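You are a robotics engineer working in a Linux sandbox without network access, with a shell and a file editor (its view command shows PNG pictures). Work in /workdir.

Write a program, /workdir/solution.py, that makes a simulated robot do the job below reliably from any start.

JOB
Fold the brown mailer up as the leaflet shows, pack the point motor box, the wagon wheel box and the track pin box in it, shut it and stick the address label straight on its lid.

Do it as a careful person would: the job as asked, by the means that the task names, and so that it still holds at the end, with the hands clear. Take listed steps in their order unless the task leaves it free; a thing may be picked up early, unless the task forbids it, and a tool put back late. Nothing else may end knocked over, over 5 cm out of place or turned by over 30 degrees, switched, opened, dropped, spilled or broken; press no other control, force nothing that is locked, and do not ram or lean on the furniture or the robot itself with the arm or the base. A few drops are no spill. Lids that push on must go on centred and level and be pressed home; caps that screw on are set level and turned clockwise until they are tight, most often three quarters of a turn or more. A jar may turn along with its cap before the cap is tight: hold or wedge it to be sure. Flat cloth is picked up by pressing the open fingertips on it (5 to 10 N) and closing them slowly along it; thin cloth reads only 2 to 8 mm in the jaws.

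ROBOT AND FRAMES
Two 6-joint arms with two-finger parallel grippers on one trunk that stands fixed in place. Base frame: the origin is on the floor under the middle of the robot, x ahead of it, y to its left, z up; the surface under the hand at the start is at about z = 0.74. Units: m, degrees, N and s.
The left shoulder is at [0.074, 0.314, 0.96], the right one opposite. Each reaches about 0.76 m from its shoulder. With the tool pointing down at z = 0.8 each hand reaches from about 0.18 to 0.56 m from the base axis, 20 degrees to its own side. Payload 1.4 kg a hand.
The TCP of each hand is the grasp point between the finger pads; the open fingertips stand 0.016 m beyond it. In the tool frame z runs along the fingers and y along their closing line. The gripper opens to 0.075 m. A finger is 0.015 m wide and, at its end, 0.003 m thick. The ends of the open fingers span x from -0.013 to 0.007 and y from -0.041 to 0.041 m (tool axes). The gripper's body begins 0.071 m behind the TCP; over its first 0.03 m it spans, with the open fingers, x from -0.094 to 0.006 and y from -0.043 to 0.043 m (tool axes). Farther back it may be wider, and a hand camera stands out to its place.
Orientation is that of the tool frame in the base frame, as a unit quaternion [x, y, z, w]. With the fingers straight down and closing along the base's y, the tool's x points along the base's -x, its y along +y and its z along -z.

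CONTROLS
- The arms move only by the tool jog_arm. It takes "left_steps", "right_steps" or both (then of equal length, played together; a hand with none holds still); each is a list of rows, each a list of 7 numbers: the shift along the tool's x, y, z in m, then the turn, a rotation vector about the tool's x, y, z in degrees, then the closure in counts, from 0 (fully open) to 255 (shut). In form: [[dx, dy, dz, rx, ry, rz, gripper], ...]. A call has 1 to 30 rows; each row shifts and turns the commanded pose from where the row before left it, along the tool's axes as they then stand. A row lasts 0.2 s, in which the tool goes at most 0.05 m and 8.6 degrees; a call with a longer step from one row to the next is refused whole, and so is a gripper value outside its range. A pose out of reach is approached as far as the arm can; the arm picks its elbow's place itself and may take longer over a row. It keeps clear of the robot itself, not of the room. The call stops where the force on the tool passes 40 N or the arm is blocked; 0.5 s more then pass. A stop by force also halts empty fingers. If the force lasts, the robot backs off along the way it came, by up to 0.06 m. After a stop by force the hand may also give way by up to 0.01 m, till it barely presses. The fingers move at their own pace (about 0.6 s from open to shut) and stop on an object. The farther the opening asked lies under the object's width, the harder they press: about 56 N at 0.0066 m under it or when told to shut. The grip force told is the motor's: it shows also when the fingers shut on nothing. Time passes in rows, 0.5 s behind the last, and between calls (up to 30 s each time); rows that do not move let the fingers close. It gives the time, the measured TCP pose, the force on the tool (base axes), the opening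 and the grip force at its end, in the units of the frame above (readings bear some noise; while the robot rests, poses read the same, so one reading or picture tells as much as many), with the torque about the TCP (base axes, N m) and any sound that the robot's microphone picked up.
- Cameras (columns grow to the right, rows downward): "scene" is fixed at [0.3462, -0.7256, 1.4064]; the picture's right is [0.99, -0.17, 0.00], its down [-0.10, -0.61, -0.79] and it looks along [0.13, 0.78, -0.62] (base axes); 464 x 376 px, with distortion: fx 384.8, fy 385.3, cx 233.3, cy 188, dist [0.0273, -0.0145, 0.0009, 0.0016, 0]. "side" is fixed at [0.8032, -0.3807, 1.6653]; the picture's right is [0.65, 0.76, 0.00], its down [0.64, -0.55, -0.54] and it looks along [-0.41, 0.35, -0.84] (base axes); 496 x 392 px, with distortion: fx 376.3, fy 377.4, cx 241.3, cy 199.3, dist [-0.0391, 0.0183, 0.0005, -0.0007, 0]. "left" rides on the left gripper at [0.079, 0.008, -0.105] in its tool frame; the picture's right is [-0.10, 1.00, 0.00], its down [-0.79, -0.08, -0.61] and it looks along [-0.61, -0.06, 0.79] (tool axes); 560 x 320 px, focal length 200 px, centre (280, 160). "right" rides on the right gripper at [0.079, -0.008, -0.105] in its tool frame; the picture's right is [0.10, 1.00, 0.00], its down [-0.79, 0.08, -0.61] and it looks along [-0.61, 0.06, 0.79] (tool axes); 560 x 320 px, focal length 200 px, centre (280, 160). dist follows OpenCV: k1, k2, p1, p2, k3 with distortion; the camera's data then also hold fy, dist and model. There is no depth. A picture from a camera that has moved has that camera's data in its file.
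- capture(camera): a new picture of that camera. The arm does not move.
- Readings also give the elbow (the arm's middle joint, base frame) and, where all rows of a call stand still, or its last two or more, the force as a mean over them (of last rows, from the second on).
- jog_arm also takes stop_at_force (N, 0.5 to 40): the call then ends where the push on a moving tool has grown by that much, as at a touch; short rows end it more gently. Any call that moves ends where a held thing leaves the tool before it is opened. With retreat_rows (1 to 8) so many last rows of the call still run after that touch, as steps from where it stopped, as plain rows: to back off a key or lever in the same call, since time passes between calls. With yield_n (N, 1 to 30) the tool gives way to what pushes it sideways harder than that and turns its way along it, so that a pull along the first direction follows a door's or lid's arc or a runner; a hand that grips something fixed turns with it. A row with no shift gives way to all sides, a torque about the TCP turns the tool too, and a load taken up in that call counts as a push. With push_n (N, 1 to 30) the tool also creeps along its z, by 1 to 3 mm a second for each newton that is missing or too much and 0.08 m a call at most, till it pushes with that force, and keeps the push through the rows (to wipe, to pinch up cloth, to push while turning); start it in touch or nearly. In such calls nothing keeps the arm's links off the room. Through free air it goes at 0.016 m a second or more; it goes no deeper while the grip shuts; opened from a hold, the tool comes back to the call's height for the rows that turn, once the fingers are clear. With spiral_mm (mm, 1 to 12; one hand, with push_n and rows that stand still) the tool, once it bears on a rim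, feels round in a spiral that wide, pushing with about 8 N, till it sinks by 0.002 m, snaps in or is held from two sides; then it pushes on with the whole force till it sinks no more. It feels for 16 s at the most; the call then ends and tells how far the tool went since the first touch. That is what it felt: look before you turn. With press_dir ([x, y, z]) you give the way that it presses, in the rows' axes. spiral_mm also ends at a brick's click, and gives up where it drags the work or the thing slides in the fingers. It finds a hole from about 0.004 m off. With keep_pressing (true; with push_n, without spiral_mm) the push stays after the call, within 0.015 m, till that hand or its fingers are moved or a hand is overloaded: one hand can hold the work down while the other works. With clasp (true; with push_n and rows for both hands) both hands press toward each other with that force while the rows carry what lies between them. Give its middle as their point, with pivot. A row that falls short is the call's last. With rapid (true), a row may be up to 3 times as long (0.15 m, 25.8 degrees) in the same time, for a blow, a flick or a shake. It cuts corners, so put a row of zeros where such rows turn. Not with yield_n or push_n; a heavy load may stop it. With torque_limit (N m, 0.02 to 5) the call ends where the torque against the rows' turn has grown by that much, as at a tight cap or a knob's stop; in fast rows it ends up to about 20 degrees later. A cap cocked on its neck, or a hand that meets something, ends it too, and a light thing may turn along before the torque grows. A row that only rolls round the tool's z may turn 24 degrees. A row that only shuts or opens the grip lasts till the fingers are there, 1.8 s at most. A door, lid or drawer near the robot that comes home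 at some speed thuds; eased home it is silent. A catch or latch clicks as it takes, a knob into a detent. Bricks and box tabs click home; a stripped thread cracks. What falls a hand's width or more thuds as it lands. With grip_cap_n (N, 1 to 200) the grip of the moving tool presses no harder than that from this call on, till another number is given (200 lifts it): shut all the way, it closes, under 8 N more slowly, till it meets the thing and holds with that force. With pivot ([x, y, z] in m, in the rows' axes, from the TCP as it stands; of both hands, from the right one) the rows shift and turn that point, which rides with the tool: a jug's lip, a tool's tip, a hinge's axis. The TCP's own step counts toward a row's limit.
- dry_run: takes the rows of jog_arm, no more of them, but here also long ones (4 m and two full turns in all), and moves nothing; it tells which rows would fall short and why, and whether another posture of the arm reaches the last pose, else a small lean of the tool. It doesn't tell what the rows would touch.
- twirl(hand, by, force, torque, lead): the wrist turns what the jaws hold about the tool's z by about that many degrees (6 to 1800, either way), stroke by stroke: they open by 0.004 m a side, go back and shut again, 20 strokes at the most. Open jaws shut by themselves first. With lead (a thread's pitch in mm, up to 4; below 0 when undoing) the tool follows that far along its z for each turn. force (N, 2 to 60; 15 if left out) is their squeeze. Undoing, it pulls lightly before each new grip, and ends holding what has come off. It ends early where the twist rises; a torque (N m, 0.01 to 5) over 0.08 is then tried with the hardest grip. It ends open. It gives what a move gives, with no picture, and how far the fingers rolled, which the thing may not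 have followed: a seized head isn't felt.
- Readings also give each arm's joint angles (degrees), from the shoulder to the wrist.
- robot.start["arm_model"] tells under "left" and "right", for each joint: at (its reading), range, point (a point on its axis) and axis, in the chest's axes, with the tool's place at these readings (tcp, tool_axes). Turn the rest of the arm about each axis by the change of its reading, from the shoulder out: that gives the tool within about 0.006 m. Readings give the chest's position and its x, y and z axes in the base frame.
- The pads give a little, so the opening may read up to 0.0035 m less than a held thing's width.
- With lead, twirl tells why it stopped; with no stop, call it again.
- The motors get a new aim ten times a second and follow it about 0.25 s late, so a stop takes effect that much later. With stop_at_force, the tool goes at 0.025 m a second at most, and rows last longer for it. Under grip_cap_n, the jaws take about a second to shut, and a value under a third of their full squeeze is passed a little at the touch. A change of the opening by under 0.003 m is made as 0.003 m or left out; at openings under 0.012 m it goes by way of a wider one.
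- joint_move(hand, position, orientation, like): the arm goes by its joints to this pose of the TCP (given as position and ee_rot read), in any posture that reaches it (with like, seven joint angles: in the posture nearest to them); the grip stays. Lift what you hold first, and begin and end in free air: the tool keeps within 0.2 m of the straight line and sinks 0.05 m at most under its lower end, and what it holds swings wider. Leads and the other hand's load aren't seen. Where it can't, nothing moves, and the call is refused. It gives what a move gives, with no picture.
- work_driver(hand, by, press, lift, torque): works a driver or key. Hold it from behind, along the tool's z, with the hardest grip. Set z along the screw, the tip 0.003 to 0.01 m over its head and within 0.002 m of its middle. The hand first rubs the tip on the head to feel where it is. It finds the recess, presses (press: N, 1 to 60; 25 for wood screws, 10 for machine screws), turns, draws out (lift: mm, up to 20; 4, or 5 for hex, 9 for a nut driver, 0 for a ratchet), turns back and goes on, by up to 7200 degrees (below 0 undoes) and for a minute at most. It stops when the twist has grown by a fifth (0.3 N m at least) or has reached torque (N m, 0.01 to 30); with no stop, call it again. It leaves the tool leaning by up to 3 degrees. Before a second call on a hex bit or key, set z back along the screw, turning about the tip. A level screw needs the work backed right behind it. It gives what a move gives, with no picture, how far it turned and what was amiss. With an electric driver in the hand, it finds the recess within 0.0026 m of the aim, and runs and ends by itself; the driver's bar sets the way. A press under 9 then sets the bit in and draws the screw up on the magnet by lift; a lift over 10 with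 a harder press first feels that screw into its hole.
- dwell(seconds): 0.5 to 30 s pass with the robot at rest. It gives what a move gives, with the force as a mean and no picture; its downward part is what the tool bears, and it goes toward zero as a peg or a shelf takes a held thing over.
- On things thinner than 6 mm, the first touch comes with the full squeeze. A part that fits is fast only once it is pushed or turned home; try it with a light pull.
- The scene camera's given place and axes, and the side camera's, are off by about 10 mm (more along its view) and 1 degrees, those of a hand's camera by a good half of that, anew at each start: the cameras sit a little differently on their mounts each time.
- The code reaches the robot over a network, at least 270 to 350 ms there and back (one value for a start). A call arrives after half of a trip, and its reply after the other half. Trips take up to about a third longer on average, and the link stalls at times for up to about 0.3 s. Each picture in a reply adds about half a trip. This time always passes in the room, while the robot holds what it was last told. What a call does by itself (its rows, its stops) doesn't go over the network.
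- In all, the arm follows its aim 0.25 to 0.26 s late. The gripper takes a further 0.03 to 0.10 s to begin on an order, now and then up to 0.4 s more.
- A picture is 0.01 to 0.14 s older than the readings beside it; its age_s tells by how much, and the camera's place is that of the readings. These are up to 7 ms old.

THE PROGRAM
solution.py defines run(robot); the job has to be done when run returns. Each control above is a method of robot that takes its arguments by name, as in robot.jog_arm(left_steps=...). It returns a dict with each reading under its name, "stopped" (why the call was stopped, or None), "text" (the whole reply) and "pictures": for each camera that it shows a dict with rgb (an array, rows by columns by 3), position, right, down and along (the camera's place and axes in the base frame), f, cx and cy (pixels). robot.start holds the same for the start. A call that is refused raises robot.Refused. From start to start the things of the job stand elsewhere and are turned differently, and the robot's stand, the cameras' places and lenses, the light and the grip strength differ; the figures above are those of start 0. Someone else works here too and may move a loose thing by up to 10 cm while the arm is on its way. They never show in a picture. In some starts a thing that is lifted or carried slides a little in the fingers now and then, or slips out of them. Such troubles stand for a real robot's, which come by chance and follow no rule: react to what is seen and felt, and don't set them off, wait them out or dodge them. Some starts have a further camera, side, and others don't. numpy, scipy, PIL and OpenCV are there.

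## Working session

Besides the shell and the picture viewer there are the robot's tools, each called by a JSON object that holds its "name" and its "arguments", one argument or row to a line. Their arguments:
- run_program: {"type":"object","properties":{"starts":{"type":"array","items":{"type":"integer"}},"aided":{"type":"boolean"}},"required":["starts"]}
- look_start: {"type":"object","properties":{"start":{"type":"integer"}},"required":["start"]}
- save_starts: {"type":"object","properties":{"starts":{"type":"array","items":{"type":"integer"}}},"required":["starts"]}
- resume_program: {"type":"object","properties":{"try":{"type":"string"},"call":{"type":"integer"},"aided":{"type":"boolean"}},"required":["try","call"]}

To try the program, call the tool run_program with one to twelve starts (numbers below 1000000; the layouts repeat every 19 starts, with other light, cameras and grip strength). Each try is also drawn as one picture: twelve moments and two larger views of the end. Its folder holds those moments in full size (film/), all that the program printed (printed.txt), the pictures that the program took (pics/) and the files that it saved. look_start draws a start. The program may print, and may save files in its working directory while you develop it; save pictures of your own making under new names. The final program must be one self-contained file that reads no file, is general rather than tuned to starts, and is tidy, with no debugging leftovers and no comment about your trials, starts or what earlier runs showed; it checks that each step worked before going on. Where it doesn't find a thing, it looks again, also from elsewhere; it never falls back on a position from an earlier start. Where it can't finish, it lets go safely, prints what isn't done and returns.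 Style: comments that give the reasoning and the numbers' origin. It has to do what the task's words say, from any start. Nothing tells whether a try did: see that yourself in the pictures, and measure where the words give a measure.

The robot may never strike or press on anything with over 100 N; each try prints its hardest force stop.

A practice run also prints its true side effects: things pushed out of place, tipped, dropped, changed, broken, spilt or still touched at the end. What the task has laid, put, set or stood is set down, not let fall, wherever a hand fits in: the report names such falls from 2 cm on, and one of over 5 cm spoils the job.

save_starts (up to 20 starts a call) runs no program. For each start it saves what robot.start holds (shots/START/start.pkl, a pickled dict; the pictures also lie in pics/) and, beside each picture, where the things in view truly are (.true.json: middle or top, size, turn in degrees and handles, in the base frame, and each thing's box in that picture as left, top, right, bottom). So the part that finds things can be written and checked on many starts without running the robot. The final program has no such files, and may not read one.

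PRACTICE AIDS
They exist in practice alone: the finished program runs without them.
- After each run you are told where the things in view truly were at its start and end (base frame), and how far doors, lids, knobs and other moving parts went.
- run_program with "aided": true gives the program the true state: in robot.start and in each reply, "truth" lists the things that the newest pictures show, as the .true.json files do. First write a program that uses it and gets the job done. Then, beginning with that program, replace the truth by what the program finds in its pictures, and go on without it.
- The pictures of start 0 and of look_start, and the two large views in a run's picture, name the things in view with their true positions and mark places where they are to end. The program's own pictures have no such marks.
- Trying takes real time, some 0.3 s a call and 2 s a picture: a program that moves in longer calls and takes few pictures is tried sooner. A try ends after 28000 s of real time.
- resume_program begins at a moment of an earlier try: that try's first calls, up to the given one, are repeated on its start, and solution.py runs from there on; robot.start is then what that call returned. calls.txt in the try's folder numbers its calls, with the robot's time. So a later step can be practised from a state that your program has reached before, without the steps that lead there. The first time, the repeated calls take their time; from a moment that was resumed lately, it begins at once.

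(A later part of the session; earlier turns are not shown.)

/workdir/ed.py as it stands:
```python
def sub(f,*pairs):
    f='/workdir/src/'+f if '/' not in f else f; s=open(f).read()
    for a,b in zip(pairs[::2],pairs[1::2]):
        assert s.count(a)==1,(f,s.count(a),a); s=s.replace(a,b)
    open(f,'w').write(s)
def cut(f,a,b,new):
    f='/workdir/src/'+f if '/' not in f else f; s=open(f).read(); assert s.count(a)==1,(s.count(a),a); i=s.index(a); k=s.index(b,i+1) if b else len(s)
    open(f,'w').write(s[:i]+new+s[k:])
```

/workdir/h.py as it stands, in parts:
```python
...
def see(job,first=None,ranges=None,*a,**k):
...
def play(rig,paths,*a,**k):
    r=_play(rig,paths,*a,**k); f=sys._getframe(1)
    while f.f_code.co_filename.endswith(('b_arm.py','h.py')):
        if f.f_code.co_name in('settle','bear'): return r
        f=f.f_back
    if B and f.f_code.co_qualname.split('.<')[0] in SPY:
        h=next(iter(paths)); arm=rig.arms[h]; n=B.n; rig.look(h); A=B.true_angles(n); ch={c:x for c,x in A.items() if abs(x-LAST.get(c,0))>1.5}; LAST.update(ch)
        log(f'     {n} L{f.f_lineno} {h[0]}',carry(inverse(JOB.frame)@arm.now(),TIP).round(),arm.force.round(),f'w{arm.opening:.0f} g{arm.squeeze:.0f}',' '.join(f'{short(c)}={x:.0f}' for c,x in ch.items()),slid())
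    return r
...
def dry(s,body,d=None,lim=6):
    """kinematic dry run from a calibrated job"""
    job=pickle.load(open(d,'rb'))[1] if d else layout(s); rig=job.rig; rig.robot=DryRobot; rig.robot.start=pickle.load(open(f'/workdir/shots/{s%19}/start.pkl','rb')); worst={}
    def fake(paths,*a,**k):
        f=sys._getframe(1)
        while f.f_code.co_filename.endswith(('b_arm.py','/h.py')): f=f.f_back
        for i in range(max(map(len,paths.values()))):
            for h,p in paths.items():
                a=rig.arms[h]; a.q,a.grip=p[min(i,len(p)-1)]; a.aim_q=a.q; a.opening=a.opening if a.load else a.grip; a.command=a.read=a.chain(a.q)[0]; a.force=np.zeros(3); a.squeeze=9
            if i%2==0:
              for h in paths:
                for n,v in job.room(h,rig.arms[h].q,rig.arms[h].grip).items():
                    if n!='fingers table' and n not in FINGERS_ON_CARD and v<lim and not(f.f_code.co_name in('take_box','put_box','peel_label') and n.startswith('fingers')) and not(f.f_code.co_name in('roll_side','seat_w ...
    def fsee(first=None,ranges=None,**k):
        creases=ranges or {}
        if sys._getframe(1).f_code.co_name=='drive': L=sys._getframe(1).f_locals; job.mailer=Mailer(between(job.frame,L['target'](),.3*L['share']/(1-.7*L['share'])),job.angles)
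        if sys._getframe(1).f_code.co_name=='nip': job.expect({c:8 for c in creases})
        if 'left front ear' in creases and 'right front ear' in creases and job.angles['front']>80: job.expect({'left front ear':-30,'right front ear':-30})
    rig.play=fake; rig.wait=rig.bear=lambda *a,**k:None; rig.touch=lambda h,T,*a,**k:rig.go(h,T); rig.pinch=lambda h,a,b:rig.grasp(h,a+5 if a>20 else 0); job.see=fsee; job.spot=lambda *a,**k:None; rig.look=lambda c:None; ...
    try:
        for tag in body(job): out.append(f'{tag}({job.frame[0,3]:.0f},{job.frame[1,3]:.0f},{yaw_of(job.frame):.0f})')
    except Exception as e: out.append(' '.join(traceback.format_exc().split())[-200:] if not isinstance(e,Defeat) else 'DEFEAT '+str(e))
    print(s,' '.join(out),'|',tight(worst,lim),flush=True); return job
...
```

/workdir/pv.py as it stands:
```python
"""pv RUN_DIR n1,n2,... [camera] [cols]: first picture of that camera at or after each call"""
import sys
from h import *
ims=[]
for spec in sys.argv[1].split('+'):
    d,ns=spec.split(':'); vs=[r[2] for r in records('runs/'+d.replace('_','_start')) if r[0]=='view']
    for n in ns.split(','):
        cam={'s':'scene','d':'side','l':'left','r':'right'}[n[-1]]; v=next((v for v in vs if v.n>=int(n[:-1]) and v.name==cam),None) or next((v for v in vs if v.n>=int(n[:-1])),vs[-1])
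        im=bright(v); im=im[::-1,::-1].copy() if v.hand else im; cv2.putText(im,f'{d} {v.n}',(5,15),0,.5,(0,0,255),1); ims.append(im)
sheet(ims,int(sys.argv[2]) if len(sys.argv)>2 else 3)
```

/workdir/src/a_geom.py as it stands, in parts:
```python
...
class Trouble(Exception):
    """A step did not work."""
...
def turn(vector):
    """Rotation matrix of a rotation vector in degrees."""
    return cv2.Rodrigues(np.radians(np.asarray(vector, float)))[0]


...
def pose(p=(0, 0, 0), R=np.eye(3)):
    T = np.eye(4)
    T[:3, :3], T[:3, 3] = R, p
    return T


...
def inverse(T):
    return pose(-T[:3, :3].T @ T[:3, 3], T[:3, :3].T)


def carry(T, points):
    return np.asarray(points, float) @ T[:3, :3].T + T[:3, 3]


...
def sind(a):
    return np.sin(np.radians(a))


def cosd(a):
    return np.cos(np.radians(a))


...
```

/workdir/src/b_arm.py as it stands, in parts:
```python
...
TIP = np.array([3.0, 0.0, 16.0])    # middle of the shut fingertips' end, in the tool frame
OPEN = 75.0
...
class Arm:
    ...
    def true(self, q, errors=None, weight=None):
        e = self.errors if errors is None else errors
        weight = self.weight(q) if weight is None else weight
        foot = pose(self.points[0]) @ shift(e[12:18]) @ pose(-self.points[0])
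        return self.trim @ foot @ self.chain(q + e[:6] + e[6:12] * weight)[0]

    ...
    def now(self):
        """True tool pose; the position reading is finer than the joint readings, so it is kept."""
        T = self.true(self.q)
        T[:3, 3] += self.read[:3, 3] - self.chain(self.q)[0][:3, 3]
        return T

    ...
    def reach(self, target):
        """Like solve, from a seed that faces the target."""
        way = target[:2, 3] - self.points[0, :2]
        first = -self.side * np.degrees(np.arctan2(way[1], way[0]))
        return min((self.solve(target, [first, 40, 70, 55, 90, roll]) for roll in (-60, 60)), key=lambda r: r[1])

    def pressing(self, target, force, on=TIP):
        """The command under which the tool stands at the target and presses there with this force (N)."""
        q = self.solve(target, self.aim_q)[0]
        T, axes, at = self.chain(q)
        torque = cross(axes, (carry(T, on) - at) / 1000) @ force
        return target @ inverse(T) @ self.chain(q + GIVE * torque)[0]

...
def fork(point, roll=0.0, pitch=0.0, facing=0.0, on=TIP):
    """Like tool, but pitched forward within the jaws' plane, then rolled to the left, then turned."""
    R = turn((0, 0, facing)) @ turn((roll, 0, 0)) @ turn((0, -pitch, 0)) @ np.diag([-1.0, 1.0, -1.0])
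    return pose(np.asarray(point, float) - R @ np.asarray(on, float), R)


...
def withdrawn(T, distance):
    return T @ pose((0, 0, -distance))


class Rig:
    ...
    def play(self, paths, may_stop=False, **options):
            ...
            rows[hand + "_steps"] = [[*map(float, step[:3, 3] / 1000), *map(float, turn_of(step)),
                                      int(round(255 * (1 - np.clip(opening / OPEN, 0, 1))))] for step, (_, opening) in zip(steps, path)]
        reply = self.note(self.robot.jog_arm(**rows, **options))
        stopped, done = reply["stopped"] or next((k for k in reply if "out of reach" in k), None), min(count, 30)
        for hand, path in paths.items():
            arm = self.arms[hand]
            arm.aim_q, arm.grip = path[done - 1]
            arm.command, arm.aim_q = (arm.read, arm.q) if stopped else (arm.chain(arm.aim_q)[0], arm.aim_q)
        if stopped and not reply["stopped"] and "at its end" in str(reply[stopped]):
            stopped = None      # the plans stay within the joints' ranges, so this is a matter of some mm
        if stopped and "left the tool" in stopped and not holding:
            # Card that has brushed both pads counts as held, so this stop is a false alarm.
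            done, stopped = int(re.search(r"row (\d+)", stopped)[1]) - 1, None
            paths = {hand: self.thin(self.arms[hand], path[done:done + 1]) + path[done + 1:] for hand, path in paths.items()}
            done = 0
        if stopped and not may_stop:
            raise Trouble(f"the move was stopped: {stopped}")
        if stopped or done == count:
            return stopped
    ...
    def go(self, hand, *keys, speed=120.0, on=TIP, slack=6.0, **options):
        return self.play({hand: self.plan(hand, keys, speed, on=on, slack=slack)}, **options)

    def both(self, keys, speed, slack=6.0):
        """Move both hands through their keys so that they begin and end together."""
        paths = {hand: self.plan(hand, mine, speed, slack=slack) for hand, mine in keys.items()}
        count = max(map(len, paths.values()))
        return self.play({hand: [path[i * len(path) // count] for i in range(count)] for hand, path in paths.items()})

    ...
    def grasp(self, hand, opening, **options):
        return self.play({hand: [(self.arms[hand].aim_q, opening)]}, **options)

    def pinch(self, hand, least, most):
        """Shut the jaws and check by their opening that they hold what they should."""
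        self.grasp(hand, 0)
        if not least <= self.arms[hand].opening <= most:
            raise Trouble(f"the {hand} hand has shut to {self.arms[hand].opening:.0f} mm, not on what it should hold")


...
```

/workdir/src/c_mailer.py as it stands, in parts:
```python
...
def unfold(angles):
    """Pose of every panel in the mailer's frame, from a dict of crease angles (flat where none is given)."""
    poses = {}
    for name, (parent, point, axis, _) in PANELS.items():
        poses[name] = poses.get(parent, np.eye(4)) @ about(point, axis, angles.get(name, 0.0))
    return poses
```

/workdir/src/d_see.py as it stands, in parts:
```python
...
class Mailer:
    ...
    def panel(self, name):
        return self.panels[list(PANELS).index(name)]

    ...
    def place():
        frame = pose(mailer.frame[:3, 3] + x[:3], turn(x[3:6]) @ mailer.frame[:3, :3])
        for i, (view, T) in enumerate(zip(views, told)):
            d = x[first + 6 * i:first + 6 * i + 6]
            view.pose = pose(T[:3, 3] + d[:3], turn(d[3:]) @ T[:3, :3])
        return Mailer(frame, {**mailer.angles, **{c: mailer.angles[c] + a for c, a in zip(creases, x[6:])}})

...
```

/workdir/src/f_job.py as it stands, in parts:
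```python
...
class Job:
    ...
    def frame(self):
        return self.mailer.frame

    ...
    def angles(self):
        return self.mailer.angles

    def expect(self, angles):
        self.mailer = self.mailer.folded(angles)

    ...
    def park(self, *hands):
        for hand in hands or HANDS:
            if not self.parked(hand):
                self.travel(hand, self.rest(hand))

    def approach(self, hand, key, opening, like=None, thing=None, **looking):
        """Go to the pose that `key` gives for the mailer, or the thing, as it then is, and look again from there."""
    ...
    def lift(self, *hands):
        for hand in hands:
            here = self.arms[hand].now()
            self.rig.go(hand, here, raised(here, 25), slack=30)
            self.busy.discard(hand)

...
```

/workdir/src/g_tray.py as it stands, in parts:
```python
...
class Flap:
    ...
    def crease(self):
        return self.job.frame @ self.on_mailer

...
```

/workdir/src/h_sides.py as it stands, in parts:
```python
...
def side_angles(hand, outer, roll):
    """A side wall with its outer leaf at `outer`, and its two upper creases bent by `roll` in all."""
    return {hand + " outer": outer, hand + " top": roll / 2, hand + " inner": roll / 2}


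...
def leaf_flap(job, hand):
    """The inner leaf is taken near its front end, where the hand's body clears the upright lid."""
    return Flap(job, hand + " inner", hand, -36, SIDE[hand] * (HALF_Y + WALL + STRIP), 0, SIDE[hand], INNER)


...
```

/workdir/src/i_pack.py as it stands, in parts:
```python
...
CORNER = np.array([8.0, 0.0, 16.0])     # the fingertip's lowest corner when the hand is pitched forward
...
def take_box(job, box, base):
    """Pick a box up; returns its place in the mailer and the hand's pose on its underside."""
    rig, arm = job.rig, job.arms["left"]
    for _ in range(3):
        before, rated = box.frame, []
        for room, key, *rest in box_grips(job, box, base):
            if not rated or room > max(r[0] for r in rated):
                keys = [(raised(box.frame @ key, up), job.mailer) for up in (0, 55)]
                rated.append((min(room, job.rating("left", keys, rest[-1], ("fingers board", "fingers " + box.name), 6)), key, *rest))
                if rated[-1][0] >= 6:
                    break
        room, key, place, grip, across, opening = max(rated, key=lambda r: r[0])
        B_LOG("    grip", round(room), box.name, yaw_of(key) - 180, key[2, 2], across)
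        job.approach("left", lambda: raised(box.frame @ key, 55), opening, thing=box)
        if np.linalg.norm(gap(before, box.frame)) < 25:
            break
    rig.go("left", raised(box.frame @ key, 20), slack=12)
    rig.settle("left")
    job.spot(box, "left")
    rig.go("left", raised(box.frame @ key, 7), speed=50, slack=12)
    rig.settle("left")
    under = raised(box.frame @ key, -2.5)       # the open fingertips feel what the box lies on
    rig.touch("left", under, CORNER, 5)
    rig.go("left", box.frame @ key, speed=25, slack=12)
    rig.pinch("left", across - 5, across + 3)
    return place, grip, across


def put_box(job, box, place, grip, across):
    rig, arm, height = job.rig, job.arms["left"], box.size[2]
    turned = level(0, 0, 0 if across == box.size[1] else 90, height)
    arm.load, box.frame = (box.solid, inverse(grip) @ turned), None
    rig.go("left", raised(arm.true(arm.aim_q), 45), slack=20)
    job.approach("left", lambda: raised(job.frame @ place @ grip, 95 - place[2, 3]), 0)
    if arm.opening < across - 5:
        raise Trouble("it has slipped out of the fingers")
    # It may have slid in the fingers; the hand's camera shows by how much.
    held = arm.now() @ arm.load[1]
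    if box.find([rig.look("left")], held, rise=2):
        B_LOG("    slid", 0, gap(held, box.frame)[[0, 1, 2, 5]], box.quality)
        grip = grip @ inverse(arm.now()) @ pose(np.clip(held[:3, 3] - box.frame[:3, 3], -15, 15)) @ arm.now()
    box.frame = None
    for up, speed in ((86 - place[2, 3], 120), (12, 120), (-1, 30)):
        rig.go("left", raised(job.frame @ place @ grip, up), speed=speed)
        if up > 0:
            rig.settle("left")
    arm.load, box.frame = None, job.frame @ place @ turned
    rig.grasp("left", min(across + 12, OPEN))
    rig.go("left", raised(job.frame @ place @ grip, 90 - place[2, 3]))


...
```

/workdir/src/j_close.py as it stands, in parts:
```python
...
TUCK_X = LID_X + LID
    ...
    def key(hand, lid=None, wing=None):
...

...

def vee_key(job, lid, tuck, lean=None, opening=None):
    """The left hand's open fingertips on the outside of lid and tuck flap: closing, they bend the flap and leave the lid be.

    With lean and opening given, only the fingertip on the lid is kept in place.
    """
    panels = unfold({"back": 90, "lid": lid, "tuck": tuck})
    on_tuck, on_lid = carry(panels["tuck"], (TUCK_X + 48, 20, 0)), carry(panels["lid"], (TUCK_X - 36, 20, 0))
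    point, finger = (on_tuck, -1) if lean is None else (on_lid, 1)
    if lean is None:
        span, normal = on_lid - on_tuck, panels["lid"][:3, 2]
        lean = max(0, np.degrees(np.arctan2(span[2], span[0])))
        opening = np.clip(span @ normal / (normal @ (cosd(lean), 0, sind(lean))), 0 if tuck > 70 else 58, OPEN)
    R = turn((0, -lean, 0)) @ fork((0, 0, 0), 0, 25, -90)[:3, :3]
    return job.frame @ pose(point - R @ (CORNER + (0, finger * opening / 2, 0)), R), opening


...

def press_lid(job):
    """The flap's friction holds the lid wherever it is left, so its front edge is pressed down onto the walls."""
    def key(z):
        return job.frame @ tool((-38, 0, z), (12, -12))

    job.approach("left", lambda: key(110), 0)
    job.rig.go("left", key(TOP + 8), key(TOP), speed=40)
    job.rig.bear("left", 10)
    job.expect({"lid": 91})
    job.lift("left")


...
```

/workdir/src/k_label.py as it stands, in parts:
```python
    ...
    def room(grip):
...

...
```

View /workdir/v/a.png

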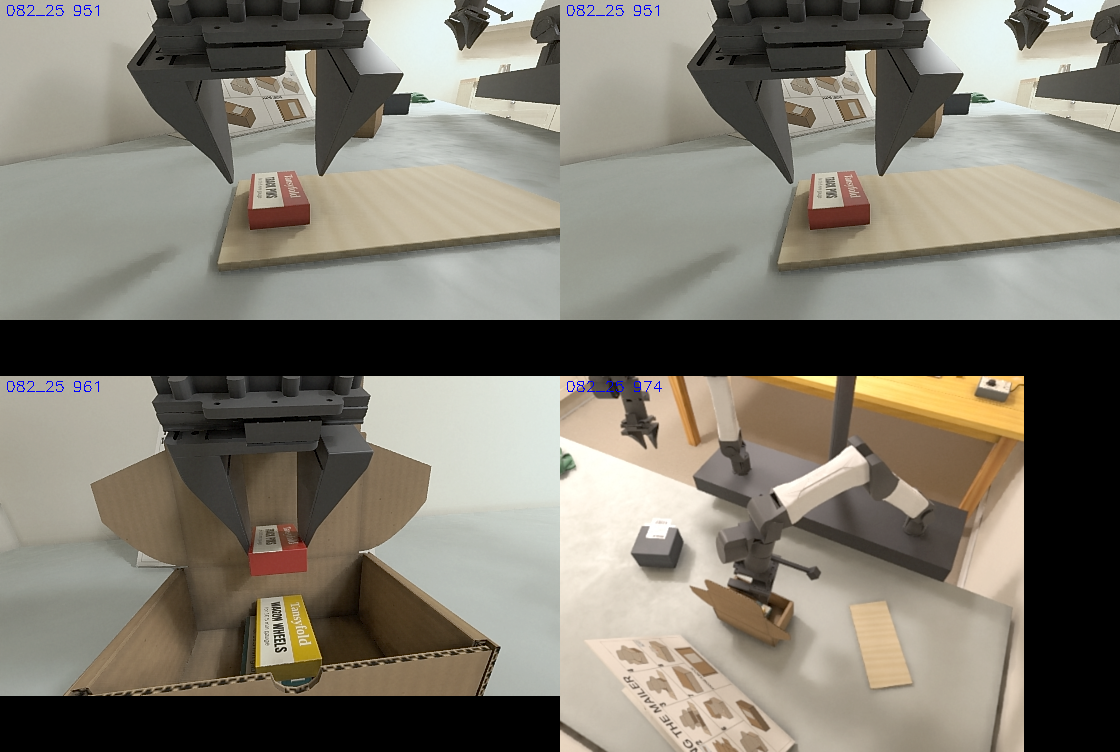

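{"name": "resume_program", "arguments": {
  "try": "082_start25",
  "call": 1065,
  "aided": true
}}

```text
start 25: the program ran to its end; ended at 1551 s after 48 calls; force stops 0; side effects: parcel pins broken; parcel pins was dropped, not set down; track pin box was let fall 5 cm into its place; picture: runs/083_start25/film.png
truly, at the start (base frame, m): brown mailer middle [0.265, -0.067, 0.741], turned -111.0 degrees; point motor box middle [0.327, 0.282, 0.754], turned 124.0 degrees; brown mailer inside top [0.269, -0.068, 0.743], turned -111.0 degrees; wagon wheel box middle [0.395, 0.328, 0.754], turned 124.0 degrees; track pin box middle [0.463, 0.374, 0.754], turned 124.0 degrees; address label middle [0.375, -0.424, 0.815], turned -68.0 degrees; brown mailer front wall middle [0.179, -0.034, 0.741], turned to 0.0 degrees (shut 90.0, open 0.0); brown mailer back wall middle [0.352, -0.1, 0.741], turned to -0.0 degrees (shut 90.0, open 0.0); brown mailer left outer wall middle [0.311, 0.055, 0.741], turned to -0.0 degrees (shut 90.0, open 0.0); brown mailer left front ear middle [0.22, 0.073, 0.741], turned to -0.0 degrees (shut 90.0, open 0.0); brown mailer left back ear middle [0.392, 0.008, 0.741], turned to 0.0 degrees (shut 90.0, open 0.0); brown mailer right outer wall middle [0.219, -0.189, 0.741], turned to -0.0 degrees (shut 90.0, open 0.0); brown mailer left inner wall middle [0.339, 0.129, 0.741], turned to 0.0 degrees (shut 90.0, open 0.0); brown mailer left wall top middle [0.325, 0.092, 0.741], turned to 0.0 degrees (shut 90.0, open 0.0); brown mailer right back ear middle [0.31, -0.207, 0.741], turned to 0.0 degrees (shut 90.0, open 0.0); brown mailer right wall top middle [0.205, -0.226, 0.741], turned to 0.0 degrees (shut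 90.0, open 0.0)
truly, at the end (base frame, m): brown mailer middle [0.486, -0.022, 0.741], turned -97.0 degrees; point motor box middle [0.493, -0.011, 0.751], turned 172.0 degrees; wagon wheel box middle [0.502, -0.022, 0.768], turned 172.0 degrees; track pin box middle [0.501, -0.023, 0.784], turned 171.0 degrees; address label middle [0.375, -0.424, 0.815], turned -68.0 degrees; brown mailer lid middle [0.487, -0.022, 0.817], turned to 86.1 degrees (shut 90.0, open 0.0); brown mailer tuck flap middle [0.433, -0.015, 0.787], turned to 93.4 degrees (shut 90.0, open 0.0); brown mailer front wall middle [0.43, -0.015, 0.778], turned to 89.4 degrees (shut 90.0, open 0.0); brown mailer left wall top middle [0.497, 0.068, 0.814], turned to 94.0 degrees (shut 90.0, open 0.0); brown mailer left lid wing middle [0.496, 0.06, 0.79], turned to 89.1 degrees (shut 90.0, open 0.0); brown mailer left front ear middle [0.466, 0.071, 0.777], turned to 89.5 degrees (shut 90.0, open 0.0); brown mailer left inner wall middle [0.497, 0.064, 0.778], turned to 85.4 degrees (shut 90.0, open 0.0); brown mailer right wall top middle [0.476, -0.111, 0.814], turned to 93.8 degrees (shut 90.0, open 0.0); brown mailer left outer wall middle [0.498, 0.071, 0.778], turned to 89.6 degrees (shut 90.0, open 0.0); brown mailer right lid wing middle [0.476, -0.104, 0.79], turned to 89.1 degrees (shut 90.0, open 0.0); brown mailer back wall middle [0.542, -0.029, 0.778], turned to 91.0 degrees (shut 90.0, open 0.0)
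truly, parts that move: brown mailer front wall turns from 90 (shut) to 0 (open) degrees: 0 at the start, 0 to 152.1 on the way, 89.4 at the end; brown mailer back wall turns from 90 (shut) to 0 (open) degrees: -0 at the start, -0 to 92.4 on the way, 91 at the end; brown mailer left outer wall turns from 90 (shut) to 0 (open) degrees: -0 at the start, -0.5 to 90.3 on the way, 89.6 at the end; brown mailer left front ear turns from 90 (shut) to 0 (open) degrees: -0 at the start, -40.8 to 160.5 on the way, 89.5 at the end; brown mailer left back ear turns from 90 (shut) to 0 (open) degrees: 0 at the start, 0 to 161.6 on the way, 89.5 at the end; brown mailer right outer wall turns from 90 (shut) to 0 (open) degrees: -0 at the start, -3.4 to 90.3 on the way, 89.6 at the end; brown mailer left inner wall turns from 90 (shut) to 0 (open) degrees: 0 at the start, 0 to 111.1 on the way, 85.4 at the end; brown mailer left wall top turns from 90 (shut) to 0 (open) degrees: 0 at the start, -2.1 to 98.3 on the way, 94 at the end
```

{"name": "resume_program", "arguments": {
  "try": "082_start29",
  "call": 613,
  "aided": true
}}

```text
start 29: the program ran to its end; ended at 960 s after 56 calls; force stops 1, the hardest at 40 N; side effects: parcel left side is still touched; parcel left inner is still touched; picture: runs/084_start29/film.png
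truly, at the start (base frame, m): brown mailer middle [0.404, -0.066, 0.741], turned -109.0 degrees; point motor box middle [0.59, 0.319, 0.754], turned 55.0 degrees; brown mailer inside top [0.408, -0.067, 0.743], turned -109.0 degrees; wagon wheel box middle [0.657, 0.271, 0.754], turned 55.0 degrees; track pin box middle [0.723, 0.224, 0.754], turned 55.0 degrees; address label middle [0.527, -0.417, 0.815], turned -69.0 degrees; brown mailer right outer wall middle [0.362, -0.189, 0.741], turned to -0.0 degrees (shut 90.0, open 0.0); brown mailer right wall top middle [0.35, -0.227, 0.741], turned to 0.0 degrees (shut 90.0, open 0.0); brown mailer right front ear middle [0.28, -0.146, 0.741], turned to -0.0 degrees (shut 90.0, open 0.0); brown mailer right inner wall middle [0.337, -0.264, 0.741], turned to 0.0 degrees (shut 90.0, open 0.0); brown mailer right back ear middle [0.454, -0.205, 0.741], turned to 0.0 degrees (shut 90.0, open 0.0); brown mailer front wall middle [0.316, -0.036, 0.741], turned to 0.0 degrees (shut 90.0, open 0.0); brown mailer back wall middle [0.492, -0.096, 0.741], turned to -0.0 degrees (shut 90.0, open 0.0); brown mailer right lid wing middle [0.543, -0.229, 0.741], turned to 0.0 degrees (shut 90.0, open 0.0); brown mailer lid middle [0.579, -0.125, 0.741], turned to -0.0 degrees (shut 90.0, open 0.0); brown mailer left front ear middle [0.355, 0.072, 0.741], turned to -0.0 degrees (shut 90.0, open 0.0)
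truly, at the end (base frame, m): brown mailer middle [0.353, -0.012, 0.742], turned -89.0 degrees; point motor box middle [0.59, 0.319, 0.754], turned 55.0 degrees; brown mailer inside top [0.357, -0.012, 0.743], turned -89.0 degrees; wagon wheel box middle [0.657, 0.271, 0.754], turned 55.0 degrees; track pin box middle [0.723, 0.224, 0.754], turned 55.0 degrees; address label middle [0.527, -0.417, 0.815], turned -69.0 degrees; brown mailer left inner wall middle [0.353, 0.075, 0.78], turned to 98.1 degrees (shut 90.0, open 0.0); brown mailer left outer wall middle [0.353, 0.082, 0.779], turned to 89.7 degrees (shut 90.0, open 0.0); brown mailer left front ear middle [0.32, 0.078, 0.778], turned to 89.5 degrees (shut 90.0, open 0.0); brown mailer left wall top middle [0.353, 0.078, 0.816], turned to 82.2 degrees (shut 90.0, open 0.0); brown mailer left back ear middle [0.385, 0.079, 0.778], turned to 89.5 degrees (shut 90.0, open 0.0); brown mailer right inner wall middle [0.355, -0.221, 0.745], turned to 6.0 degrees (shut 90.0, open 0.0); brown mailer right wall top middle [0.355, -0.181, 0.742], turned to -1.6 degrees (shut 90.0, open 0.0); brown mailer front wall middle [0.296, -0.012, 0.778], turned to 88.6 degrees (shut 90.0, open 0.0); brown mailer right outer wall middle [0.355, -0.142, 0.742], turned to 0.2 degrees (shut 90.0, open 0.0); brown mailer left lid wing middle [0.414, 0.098, 0.869], turned to -1.2 degrees (shut 90.0, open 0.0)
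truly, parts that move: brown mailer right outer wall turns from 90 (shut) to 0 (open) degrees: -0 at the start, -1.1 to 1.6 on the way, 0.2 at the end; brown mailer right wall top turns from 90 (shut) to 0 (open) degrees: 0 at the start, -1.8 to 9.2 on the way, -1.6 at the end; brown mailer right front ear turns from 90 (shut) to 0 (open) degrees: -0 at the start, -48 to 161 on the way, 88.9 at the end; brown mailer right inner wall turns from 90 (shut) to 0 (open) degrees: 0 at the start, 0 to 22.3 on the way, 6 at the end; brown mailer right back ear turns from 90 (shut) to 0 (open) degrees: 0 at the start, 0 to 164.1 on the way, 90.2 at the end; brown mailer front wall turns from 90 (shut) to 0 (open) degrees: 0 at the start, 0 to 154.4 on the way, 88.6 at the end; brown mailer back wall turns from 90 (shut) to 0 (open) degrees: -0 at the start, -0 to 92.4 on the way, 90 at the end; brown mailer right lid wing turns from 90 (shut) to 0 (open) degrees: 0 at the start, 0 to 0.4 on the way, 0.3 at the end
```

```bash
cd /workdir; ./sl 83 40; ./sl 84 40
```

```text
== 083_start25
 1073 L136 r [60 -18 66] [4 0 0] w0 g42 front=90 back=91 LBear=90 Router=90 RBear=90 Rtop=94 Rinner=86 Lwing=88 lid=41 Rwing=88 
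[1079] approach 1v 0.63/76 e[-5 5 0] 
 1082 L126 l [-32 17 132] [-3 1 2] w67 g1 Ltop=94 lid=46 tuck=68 
 1084 L133 l [-28 16 131] [-2 2 1] w67 g1 
 1086 L133 l [-27 15 132] [-5 2 0] w67 g1 
 1088 L126 l [-29 16 115] [-1 0 2] w54 g1 lid=57 tuck=82 slid[4 -2 -2]
 1090 L133 l [-23 19 120] [-6 2 2] w54 g2 lid=54 slid[6 0 -2]
 1092 L133 l [-22 18 120] [-5 3 1] w54 g2 lid=52 tuck=88 
 1094 L126 l [-24 17 111] [-1 -1 2] w46 g1 lid=57 tuck=100 
 1096 L133 l [-21 17 116] [-5 3 2] w46 g0 lid=54 tuck=103 
 1098 L133 l [-17 17 117] [-5 3 2] w46 g1 tuck=108 
 1100 L126 l [-27 15 97] [-3 0 1] w50 g1 lid=63 tuck=110 
 1102 L133 l [-27 14 98] [1 -1 0] w47 g2 
 1104 L133 l [-26 17 99] [-2 0 0] w47 g2 
 1106 L146 l [-44 13 104] [-2 1 0] w75 g0 tuck=107 
 1108 L149 r [76 -75 113] [-3 0 0] w0 g41 LFear=90 
 1111 L151 l [-47 9 80] [-1 1 3] w75 g1 Louter=90 Linner=85 lid=85 tuck=94 
== 084_start29
[615] approach 1v 0.65/121 e[6 5 1] Ltop=90/82 Linner=90/98
CHECK held 628 26s cpu2 [361 -9] 1
[630] approach 1v 0.82/113 e[7 3 0] Ltop=90/82 Linner=90/98
 635 L95 r [-34 -214 6] [0 0 2] w74 g0 front=88 LFear=90 Linner=98 Ltop=82 Louter=90 LBear=90 
 bear 0 6.0 [-2.2 0.1 9 ] 758.1
 bear 0 6.0 [-1.5 0.7 10.7] 758.1
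 bear 0 6.0 [0.9 0.6 4.5] 758.7
 642 L96 r [-30 -214 6] [1 0 -1] w74 g0 
 644 L96 r [-29 -208 6] [-1 -1 2] w74 g0 
 646 L98 r [-31 -208 2] [1 -1 2] w74 g0 
 648 L98 r [-31 -210 1] [0 1 15] w74 g0 
 650 L100 r [-31 -211 1] [0 -1 14] w70 g9 Rinner=2 slid[-1 2 0]
 652 L108 r [-31 -210 10] [1 0 6] w69 g6 Rtop=3 Rinner=10 
 654 L108 r [-31 -207 17] [-1 -2 6] w69 g5 Rtop=9 Rinner=14 
 656 L108 r [-31 -203 23] [-1 -2 8] w69 g4 RFear=89 Rinner=22 
 658 L109 r [-30 -209 11] [2 0 7] w69 g4 Rtop=0 Rinner=14 
 660 L110 r [-30 -211 11] [1 -1 8] w74 g0 Rtop=-2 Rinner=6 
 662 L112 r [-29 -212 12] [-2 0 0] w75 g0 
 664 L112 r [-28 -215 18] [0 1 0] w75 g0 
 666 L112 r [-28 -218 37] [0 0 -1] w75 g0 
[669] nip 2v 0.82/267 e[8 3 0] Ltop=90/82 Linner=90/98 Rinner=4/6
```

```bash
cd /workdir && cat > e1.py <<'EOF'
from ed import *
cut('j_close.py','def vee_key','def press_lid','''def vee_key(job, lid, tuck, r=48.0, lean=None, opening=None):
    """The left hand's open fingertips outside lid and tuck flap, the nearer one r from the flap's crease.

    With lean and opening given, only the fingertip on the lid is kept in place.
    """
    panels = unfold({"back": 90, "lid": lid, "tuck": tuck})
    on_tuck, on_lid = carry(panels["tuck"], (TUCK_X + r, 20, 0)), carry(panels["lid"], (TUCK_X - 36, 20, -3 * (lean is None)))
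    point, finger = (on_tuck, -1) if lean is None else (on_lid, 1)
    if lean is None:
        span, normal = on_lid - on_tuck, panels["lid"][:3, 2]
        lean = max(0, np.degrees(np.arctan2(span[2], span[0])))
        opening = np.clip(span @ normal / (normal @ (cosd(lean), 0, sind(lean))), 0 if tuck > 70 else 58, OPEN)
    R = turn((0, -lean, 0)) @ fork((0, 0, 0), 0, 25, -90)[:3, :3]
    return job.frame @ pose(point - R @ (CORNER + (0, finger * opening / 2, 0)), R), opening


def tuck_tip(job):
    """How far the tuck flap's tip is inside the front wall, and how far above it."""
    x, _, z = carry(unfold(job.angles)["tuck"], (TUCK_X + 68, 0, 0))
    return x + HALF_X - CARD / 2, z - WALL


def tuck_in(job):
    """Bend the tuck flap to 120 degrees, at which its tip passes inside the front wall, and lower the lid.

    The light mailer slides back under this push until it meets a right fingertip. The lid gives way too,
    and the left fingertip slips on the flap, so each step is watched.
    """
    rig, arm = job.rig, job.arms["left"]

    def behind(back, z=64):
        return job.frame @ pose((HALF_X + 4 + back, -22, z), turn((0, 10, 0))) @ fork((0, 0, 0), 0, 52, 90, CORNER)

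    def look(lid, tuck):
        job.expect({"lid": lid, "tuck": tuck})
        job.see("left", {"lid": (lid - 8, lid + 18), "tuck": (tuck - 30, tuck + 10)}, least=3, doubt=3)

    def steer(*way):
        """Lead the spot of the flap that the fingertip is on to where it lies at these angles; the push stays as it is."""
        finger, flap = CORNER - (0, arm.opening / 2, 0), job.mailer.panel("tuck")
        r = np.clip(carry(inverse(flap), carry(arm.now(), finger))[0] - TUCK_X, 20, 58)
        lead = carry(arm.true(arm.aim_q), finger) - carry(flap, (TUCK_X + r, 20, 0))
        B_LOG("    steer", 0, r, lead, np.array(tuck_tip(job)))
        rig.go("left", *((pose(lead) @ T, w) for T, w in (vee_key(job, *step, r) for step in way)), speed=50, slack=15)
        look(*way[-1])

    job.approach("right", lambda: behind(10, 90), 0)
    rig.go("right", behind(10), job.arms["right"].pressing(behind(0), -job.frame[:3, 0]), speed=50)
    job.busy.add("right")
    lid, tuck = job.angles["lid"], job.angles["tuck"]
    job.approach("left", lambda: vee_key(job, lid - 1, tuck - 15)[0], vee_key(job, lid - 1, tuck - 15)[1])
    job.busy.add("left")
    keys = [vee_key(job, max(lid, 41), a) for a in np.linspace(tuck, 92, 4)]
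    rig.go("left", *((arm.pressing(T, 1.5 * job.frame[:3, 0]), w) for T, w in keys), speed=50, slack=15)
    look(46, 88)
    for _ in range(5):
        steer((43, job.angles["tuck"] + 3), (43, min(job.angles["tuck"] + 32, 124)))
        if tuck_tip(job)[0] > 8:
            break
    if tuck_tip(job)[0] < 3:
        raise Trouble("the flap's tip does not get inside the front wall")
    steer((52, 120), (61, 116))
    rig.both({"left": [vee_key(job, 63, 115, lean=28, opening=58), vee_key(job, 65, 115, lean=12, opening=OPEN)],
              "right": [behind(10)]}, 50)
    job.expect({"lid": 65, "tuck": 105})
    rig.go("right", withdrawn(behind(15), 70), slack=30)
    job.busy.discard("right")
    job.park("right")
    rig.go("left", *(vee_key(job, a, 90, lean=np.interp(a, (63, 90), (12, 0)), opening=OPEN) for a in (70, 77, 84, 90)), speed=50)
    job.expect({"lid": 86, "tuck": 90})
    job.lift("left")


''')
sub('i_pack.py','''    rig.pinch("left", across - 5, across + 3)
''','''    rig.pinch("left", across - 5, across + 3, grip_cap_n=15)     # the full squeeze would crush such thin card
''','''    rig.grasp("left", min(across + 12, OPEN))
''','''    rig.grasp("left", min(across + 12, OPEN), grip_cap_n=200)
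''')
sub('b_arm.py','''    def pinch(self, hand, least, most):''','''    def pinch(self, hand, least, most, **options):''','''        self.grasp(hand, 0)
''','''        self.grasp(hand, 0, **options)
''','''        if stopped and not reply["stopped"] and "at its end" in str(reply[stopped]):
            stopped = None      # the plans stay within the joints' ranges, so this is a matter of some mm
''','''        if stopped and not reply["stopped"]:
            # The plans stay within the joints' ranges, so falling short is mostly a matter of some mm.
            short = [float(m) for m in re.findall(r"short by ([\\d.]+) m", str(reply[stopped]))]
            stopped = None if "at its end" in str(reply[stopped]) or max(short, default=1) < 0.009 else stopped
''')
sub('h.py','rig.pinch=lambda h,a,b:','rig.pinch=lambda h,a,b,**k:')
EOF
python3 e1.py; grep -h "out of reach" runs/082_start25/notes.txt | cut -c1-260; cat > t1.py <<'EOF'
from h import *
job=pickle.load(open('runs/084_start29/ck_held.pkl','rb'))[1]
for hand in HANDS:
  flap=leaf_flap(job,hand); k=flap.side; job.expect(side_angles(hand,0,0))
  for top in (31,36,41,46):
    out=[]
    for p in (0,7,14,21):
        T=flap.key(71*cosd(top),71*sind(top),-top,p,TIP+(0,k*35,0)); q,m=job.arms[hand].reach(T); r=job.room(hand,q,70); r={n:v for n,v in r.items() if n!='fingers table' and not n.startswith('fingers '+hand) and (hand=='right' or n!='other arm')}
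        n=min(r,key=r.get); out.append(f'{m:.0f} {n}={r[n]:.0f}')
    print(hand,top,out)
EOF
python3 t1.py
./mk 082_25:tuck "H.SPY={'peel_label','lay_label'}
tuck_in(job); press_lid(job); job.see('left', {'lid': (25, 94), 'tuck': (20, 110)}, least=2); job.expect({'lid': 91, 'tuck': 90}); yield 'shut'
>stick_label"
```

```text
right hand out of reach, approached as far as the arm can: row 14 (row 14: the arm would meet the other arm; short by 0.006 m and 2.0 degrees)
left hand out of reach, approached as far as the arm can: row 1 (row 1: the arm would meet the other arm; short by 0.01 m and 0.0 degrees)
left 31 ['0 lid=-21', '0 lid=2', '0 fingers lid=8', '0 stand=-3']
left 36 ['0 tuck=-24', '0 lid=3', '0 fingers lid=6', '0 stand=-5']
left 41 ['0 tuck=-28', '0 tuck=0', '0 left front ear=4', '0 stand=-4']
left 46 ['0 tuck=-32', '0 left front ear=-5', '0 left front ear=-5', '0 left front ear=-5']
right 31 ['0 right wing=-27', '0 lid=-4', '0 fingers lid=8', '0 stand=-2']
right 36 ['0 tuck=-29', '0 lid=-3', '0 fingers lid=6', '0 stand=-2']
right 41 ['0 tuck=-33', '0 tuck=-5', '0 front=5', '0 stand=-0']
right 46 ['0 tuck=-38', '0 tuck=-10', '0 right front ear=-4', '0 front=-4']
082_25 ['CHECK tuck 1065 1504s ']Traceback (most recent call last):
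  File "/workdir/e1.py", line 90, in <module>
    sub('h.py','rig.pinch=lambda h,a,b:','rig.pinch=lambda h,a,b,**k:')
    ~~~^^^^^^^^^^^^^^^^^^^^^^^^^^^^^^^^^^^^^^^^^^^^^^^^^^^^^^^^^^^^^^^^
  File "/workdir/ed.py", line 2, in sub
    f='/workdir/src/'+f if '/' not in f else f; s=open(f).read()
                                                  ~~~~^^^
FileNotFoundError: [Errno 2] No such file or directory: '/workdir/src/h.py'
```

{"name": "resume_program", "arguments": {
  "try": "082_start25",
  "call": 1065,
  "aided": true
}}

```text
start 25: the program ran to its end; ended at 1605 s after 83 calls; force stops 0; side effects: parcel pins broken; parcel label is still touched; parcel pins was dropped, not set down; track pin box was let fall 5 cm into its place; picture: runs/085_start25/film.png
truly, at the start (base frame, m): brown mailer middle [0.265, -0.067, 0.741], turned -111.0 degrees; point motor box middle [0.327, 0.282, 0.754], turned 124.0 degrees; brown mailer inside top [0.269, -0.068, 0.743], turned -111.0 degrees; wagon wheel box middle [0.395, 0.328, 0.754], turned 124.0 degrees; track pin box middle [0.463, 0.374, 0.754], turned 124.0 degrees; address label middle [0.375, -0.424, 0.815], turned -68.0 degrees; brown mailer front wall middle [0.179, -0.034, 0.741], turned to 0.0 degrees (shut 90.0, open 0.0); brown mailer back wall middle [0.352, -0.1, 0.741], turned to -0.0 degrees (shut 90.0, open 0.0); brown mailer left outer wall middle [0.311, 0.055, 0.741], turned to -0.0 degrees (shut 90.0, open 0.0); brown mailer left front ear middle [0.22, 0.073, 0.741], turned to -0.0 degrees (shut 90.0, open 0.0); brown mailer left back ear middle [0.392, 0.008, 0.741], turned to 0.0 degrees (shut 90.0, open 0.0); brown mailer right outer wall middle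 [0.219, -0.189, 0.741], turned to -0.0 degrees (shut 90.0, open 0.0); brown mailer left inner wall middle [0.339, 0.129, 0.741], turned to 0.0 degrees (shut 90.0, open 0.0); brown mailer left wall top middle [0.325, 0.092, 0.741], turned to 0.0 degrees (shut 90.0, open 0.0); brown mailer right back ear middle [0.31, -0.207, 0.741], turned to 0.0 degrees (shut 90.0, open 0.0); brown mailer right wall top middle [0.205, -0.226, 0.741], turned to 0.0 degrees (shut 90.0, open 0.0)
truly, at the end (base frame, m): brown mailer middle [0.523, -0.041, 0.741], turned -97.0 degrees; address label middle [0.421, -0.414, 0.815], turned -52.0 degrees; label feeder middle [0.418, -0.408, 0.777], turned -66.0 degrees; order board middle [0.394, 0.327, 0.743], turned 124.0 degrees; brown mailer right wall top middle [0.512, -0.131, 0.814], turned to 93.4 degrees (shut 90.0, open 0.0); brown mailer right outer wall middle [0.512, -0.134, 0.778], turned to 89.6 degrees (shut 90.0, open 0.0); brown mailer right lid wing middle [0.509, -0.123, 0.801], turned to 88.9 degrees (shut 90.0, open 0.0); brown mailer lid middle [0.524, -0.042, 0.828], turned to 74.8 degrees (shut 90.0, open 0.0); brown mailer tuck flap middle [0.449, -0.033, 0.817], turned to 61.2 degrees (shut 90.0, open 0.0); brown mailer front wall middle [0.467, -0.035, 0.778], turned to 91.0 degrees (shut 90.0, open 0.0); brown mailer back wall middle [0.578, -0.048, 0.778], turned to 91.0 degrees (shut 90.0, open 0.0); brown mailer left wall top middle [0.533, 0.048, 0.814], turned to 93.6 degrees (shut 90.0, open 0.0); brown mailer left lid wing middle [0.528, 0.041, 0.802], turned to 88.9 degrees (shut 90.0, open 0.0); brown mailer left outer wall middle [0.533, 0.051, 0.778], turned to 89.7 degrees (shut 90.0, open 0.0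)
truly, parts that move: brown mailer front wall turns from 90 (shut) to 0 (open) degrees: 0 at the start, 0 to 91.1 on the way, 91 at the end; brown mailer back wall turns from 90 (shut) to 0 (open) degrees: -0 at the start, -0 to 91.1 on the way, 91 at the end; brown mailer left outer wall turns from 90 (shut) to 0 (open) degrees: -0 at the start, -0 to 89.7 on the way, 89.7 at the end; brown mailer left front ear turns from 90 (shut) to 0 (open) degrees: -0 at the start, -0 to 89.5 on the way, 89.5 at the end; brown mailer left back ear turns from 90 (shut) to 0 (open) degrees: 0 at the start, 0 to 0 on the way, 0 at the end; brown mailer right outer wall turns from 90 (shut) to 0 (open) degrees: -0 at the start, -0 to 89.7 on the way, 89.6 at the end; brown mailer left inner wall turns from 90 (shut) to 0 (open) degrees: 0 at the start, 0 to 85.9 on the way, 85.9 at the end; brown mailer left wall top turns from 90 (shut) to 0 (open) degrees: 0 at the start, 0 to 94.2 on the way, 93.6 at the end
```

```bash
cd /workdir; ./sl 85 50
```

```text
== 085_start25
[1074] approach 2v 0.64/202 e[-4 5 1] 
[1081] look 4v 0.74/420 e[-4 5 1] lid=47/46 tuck=78/78
[1086] look 4v 0.72/398 moved[7 0 -2.7] e[-4 6 1] lid=54/52 tuck=89/88
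[1090] look 3v 0.74/349 moved[3.7 0.5 0.7] e[-3 6 2] lid=45/44 tuck=106/105
 STOP 1091 stopped in row 3 (left hand): the held thing left the tool; the commanded pose is now the measured one
 STOP 1092 stopped in row 1 (left hand): the held thing left the tool; the commanded pose is now the measured one
[1096] look 3v 0.77/339 moved[11.1 0.4 -3.5] e[-3 6 1] lid=44/44 tuck=109/110
 STOP 1097 stopped in row 2 (left hand): the held thing left the tool; the commanded pose is now the measured one
[1102] look 4v 0.61/286 moved[9.4 -4.1 -2.7] e[-4 7 1] lid=42/44 tuck=122/129
[1107] look 4v 0.50/253 moved[1.2 -8.6 0.9] e[-4 4 2] lid=61/40 tuck=117/132
[1117] approach 4v 0.58/613 moved[7.6 -5.5 3.7] e[-5 6 1] front=86/91 lid=86/70 tuck=90/77
 bear 0 10 [0.2 0.9 7.8] 832.8
 bear 0 10 [0.3 0.3 8.6] 832.3
[1129] body0 2v 0.78/369 moved[6.8 -3.5 1.7] e[-3 6 1] front=86/91 lid=76/75 tuck=64/61
CHECK shut 1129 111s cpu12 [520 -35] -6
 File "/workdir/src/k_label.py", line 78, in stick_label
 File "/workdir/src/k_label.py", line 31, in peel_label
 File "/workdir/src/f_job.py", line 162, in approach
 File "/workdir/src/f_job.py", line 117, in travel
lib.Trouble: the right hand cannot reach [389 -476 829]
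```

```bash
cd /workdir && sed -i 's/rig.pinch=lambda h,a,b:/rig.pinch=lambda h,a,b,**k:/' h.py && sed -i 's/|^    \[a-z\]|/|^    [a-z_.]+(\\(| =|$)|^    (raise|return|yield|for|if|try)|/' sl && ./sl 85 50 | grep -i "steer\|grip"; python3 pv.py 085_25:1094s,1104s,1104l,1094l 2
```

```text
 steer 0 42.1 [11.5 -1 0.2] [-25.9 38.1]
 steer 0 28.9 [17.1 -3.7 3 ] [-20.8 10.6]
 steer 0 24.4 [21.4 -5.2 0.1] [-1.6 19.5]
 steer 0 23.3 [16.4 -7.2 -1.5] [2.1 19.9]
 steer 0 25.3 [6.3 -3.7 -1.5] [17 17.5]
 grip -3 (45, 24, 1)
```

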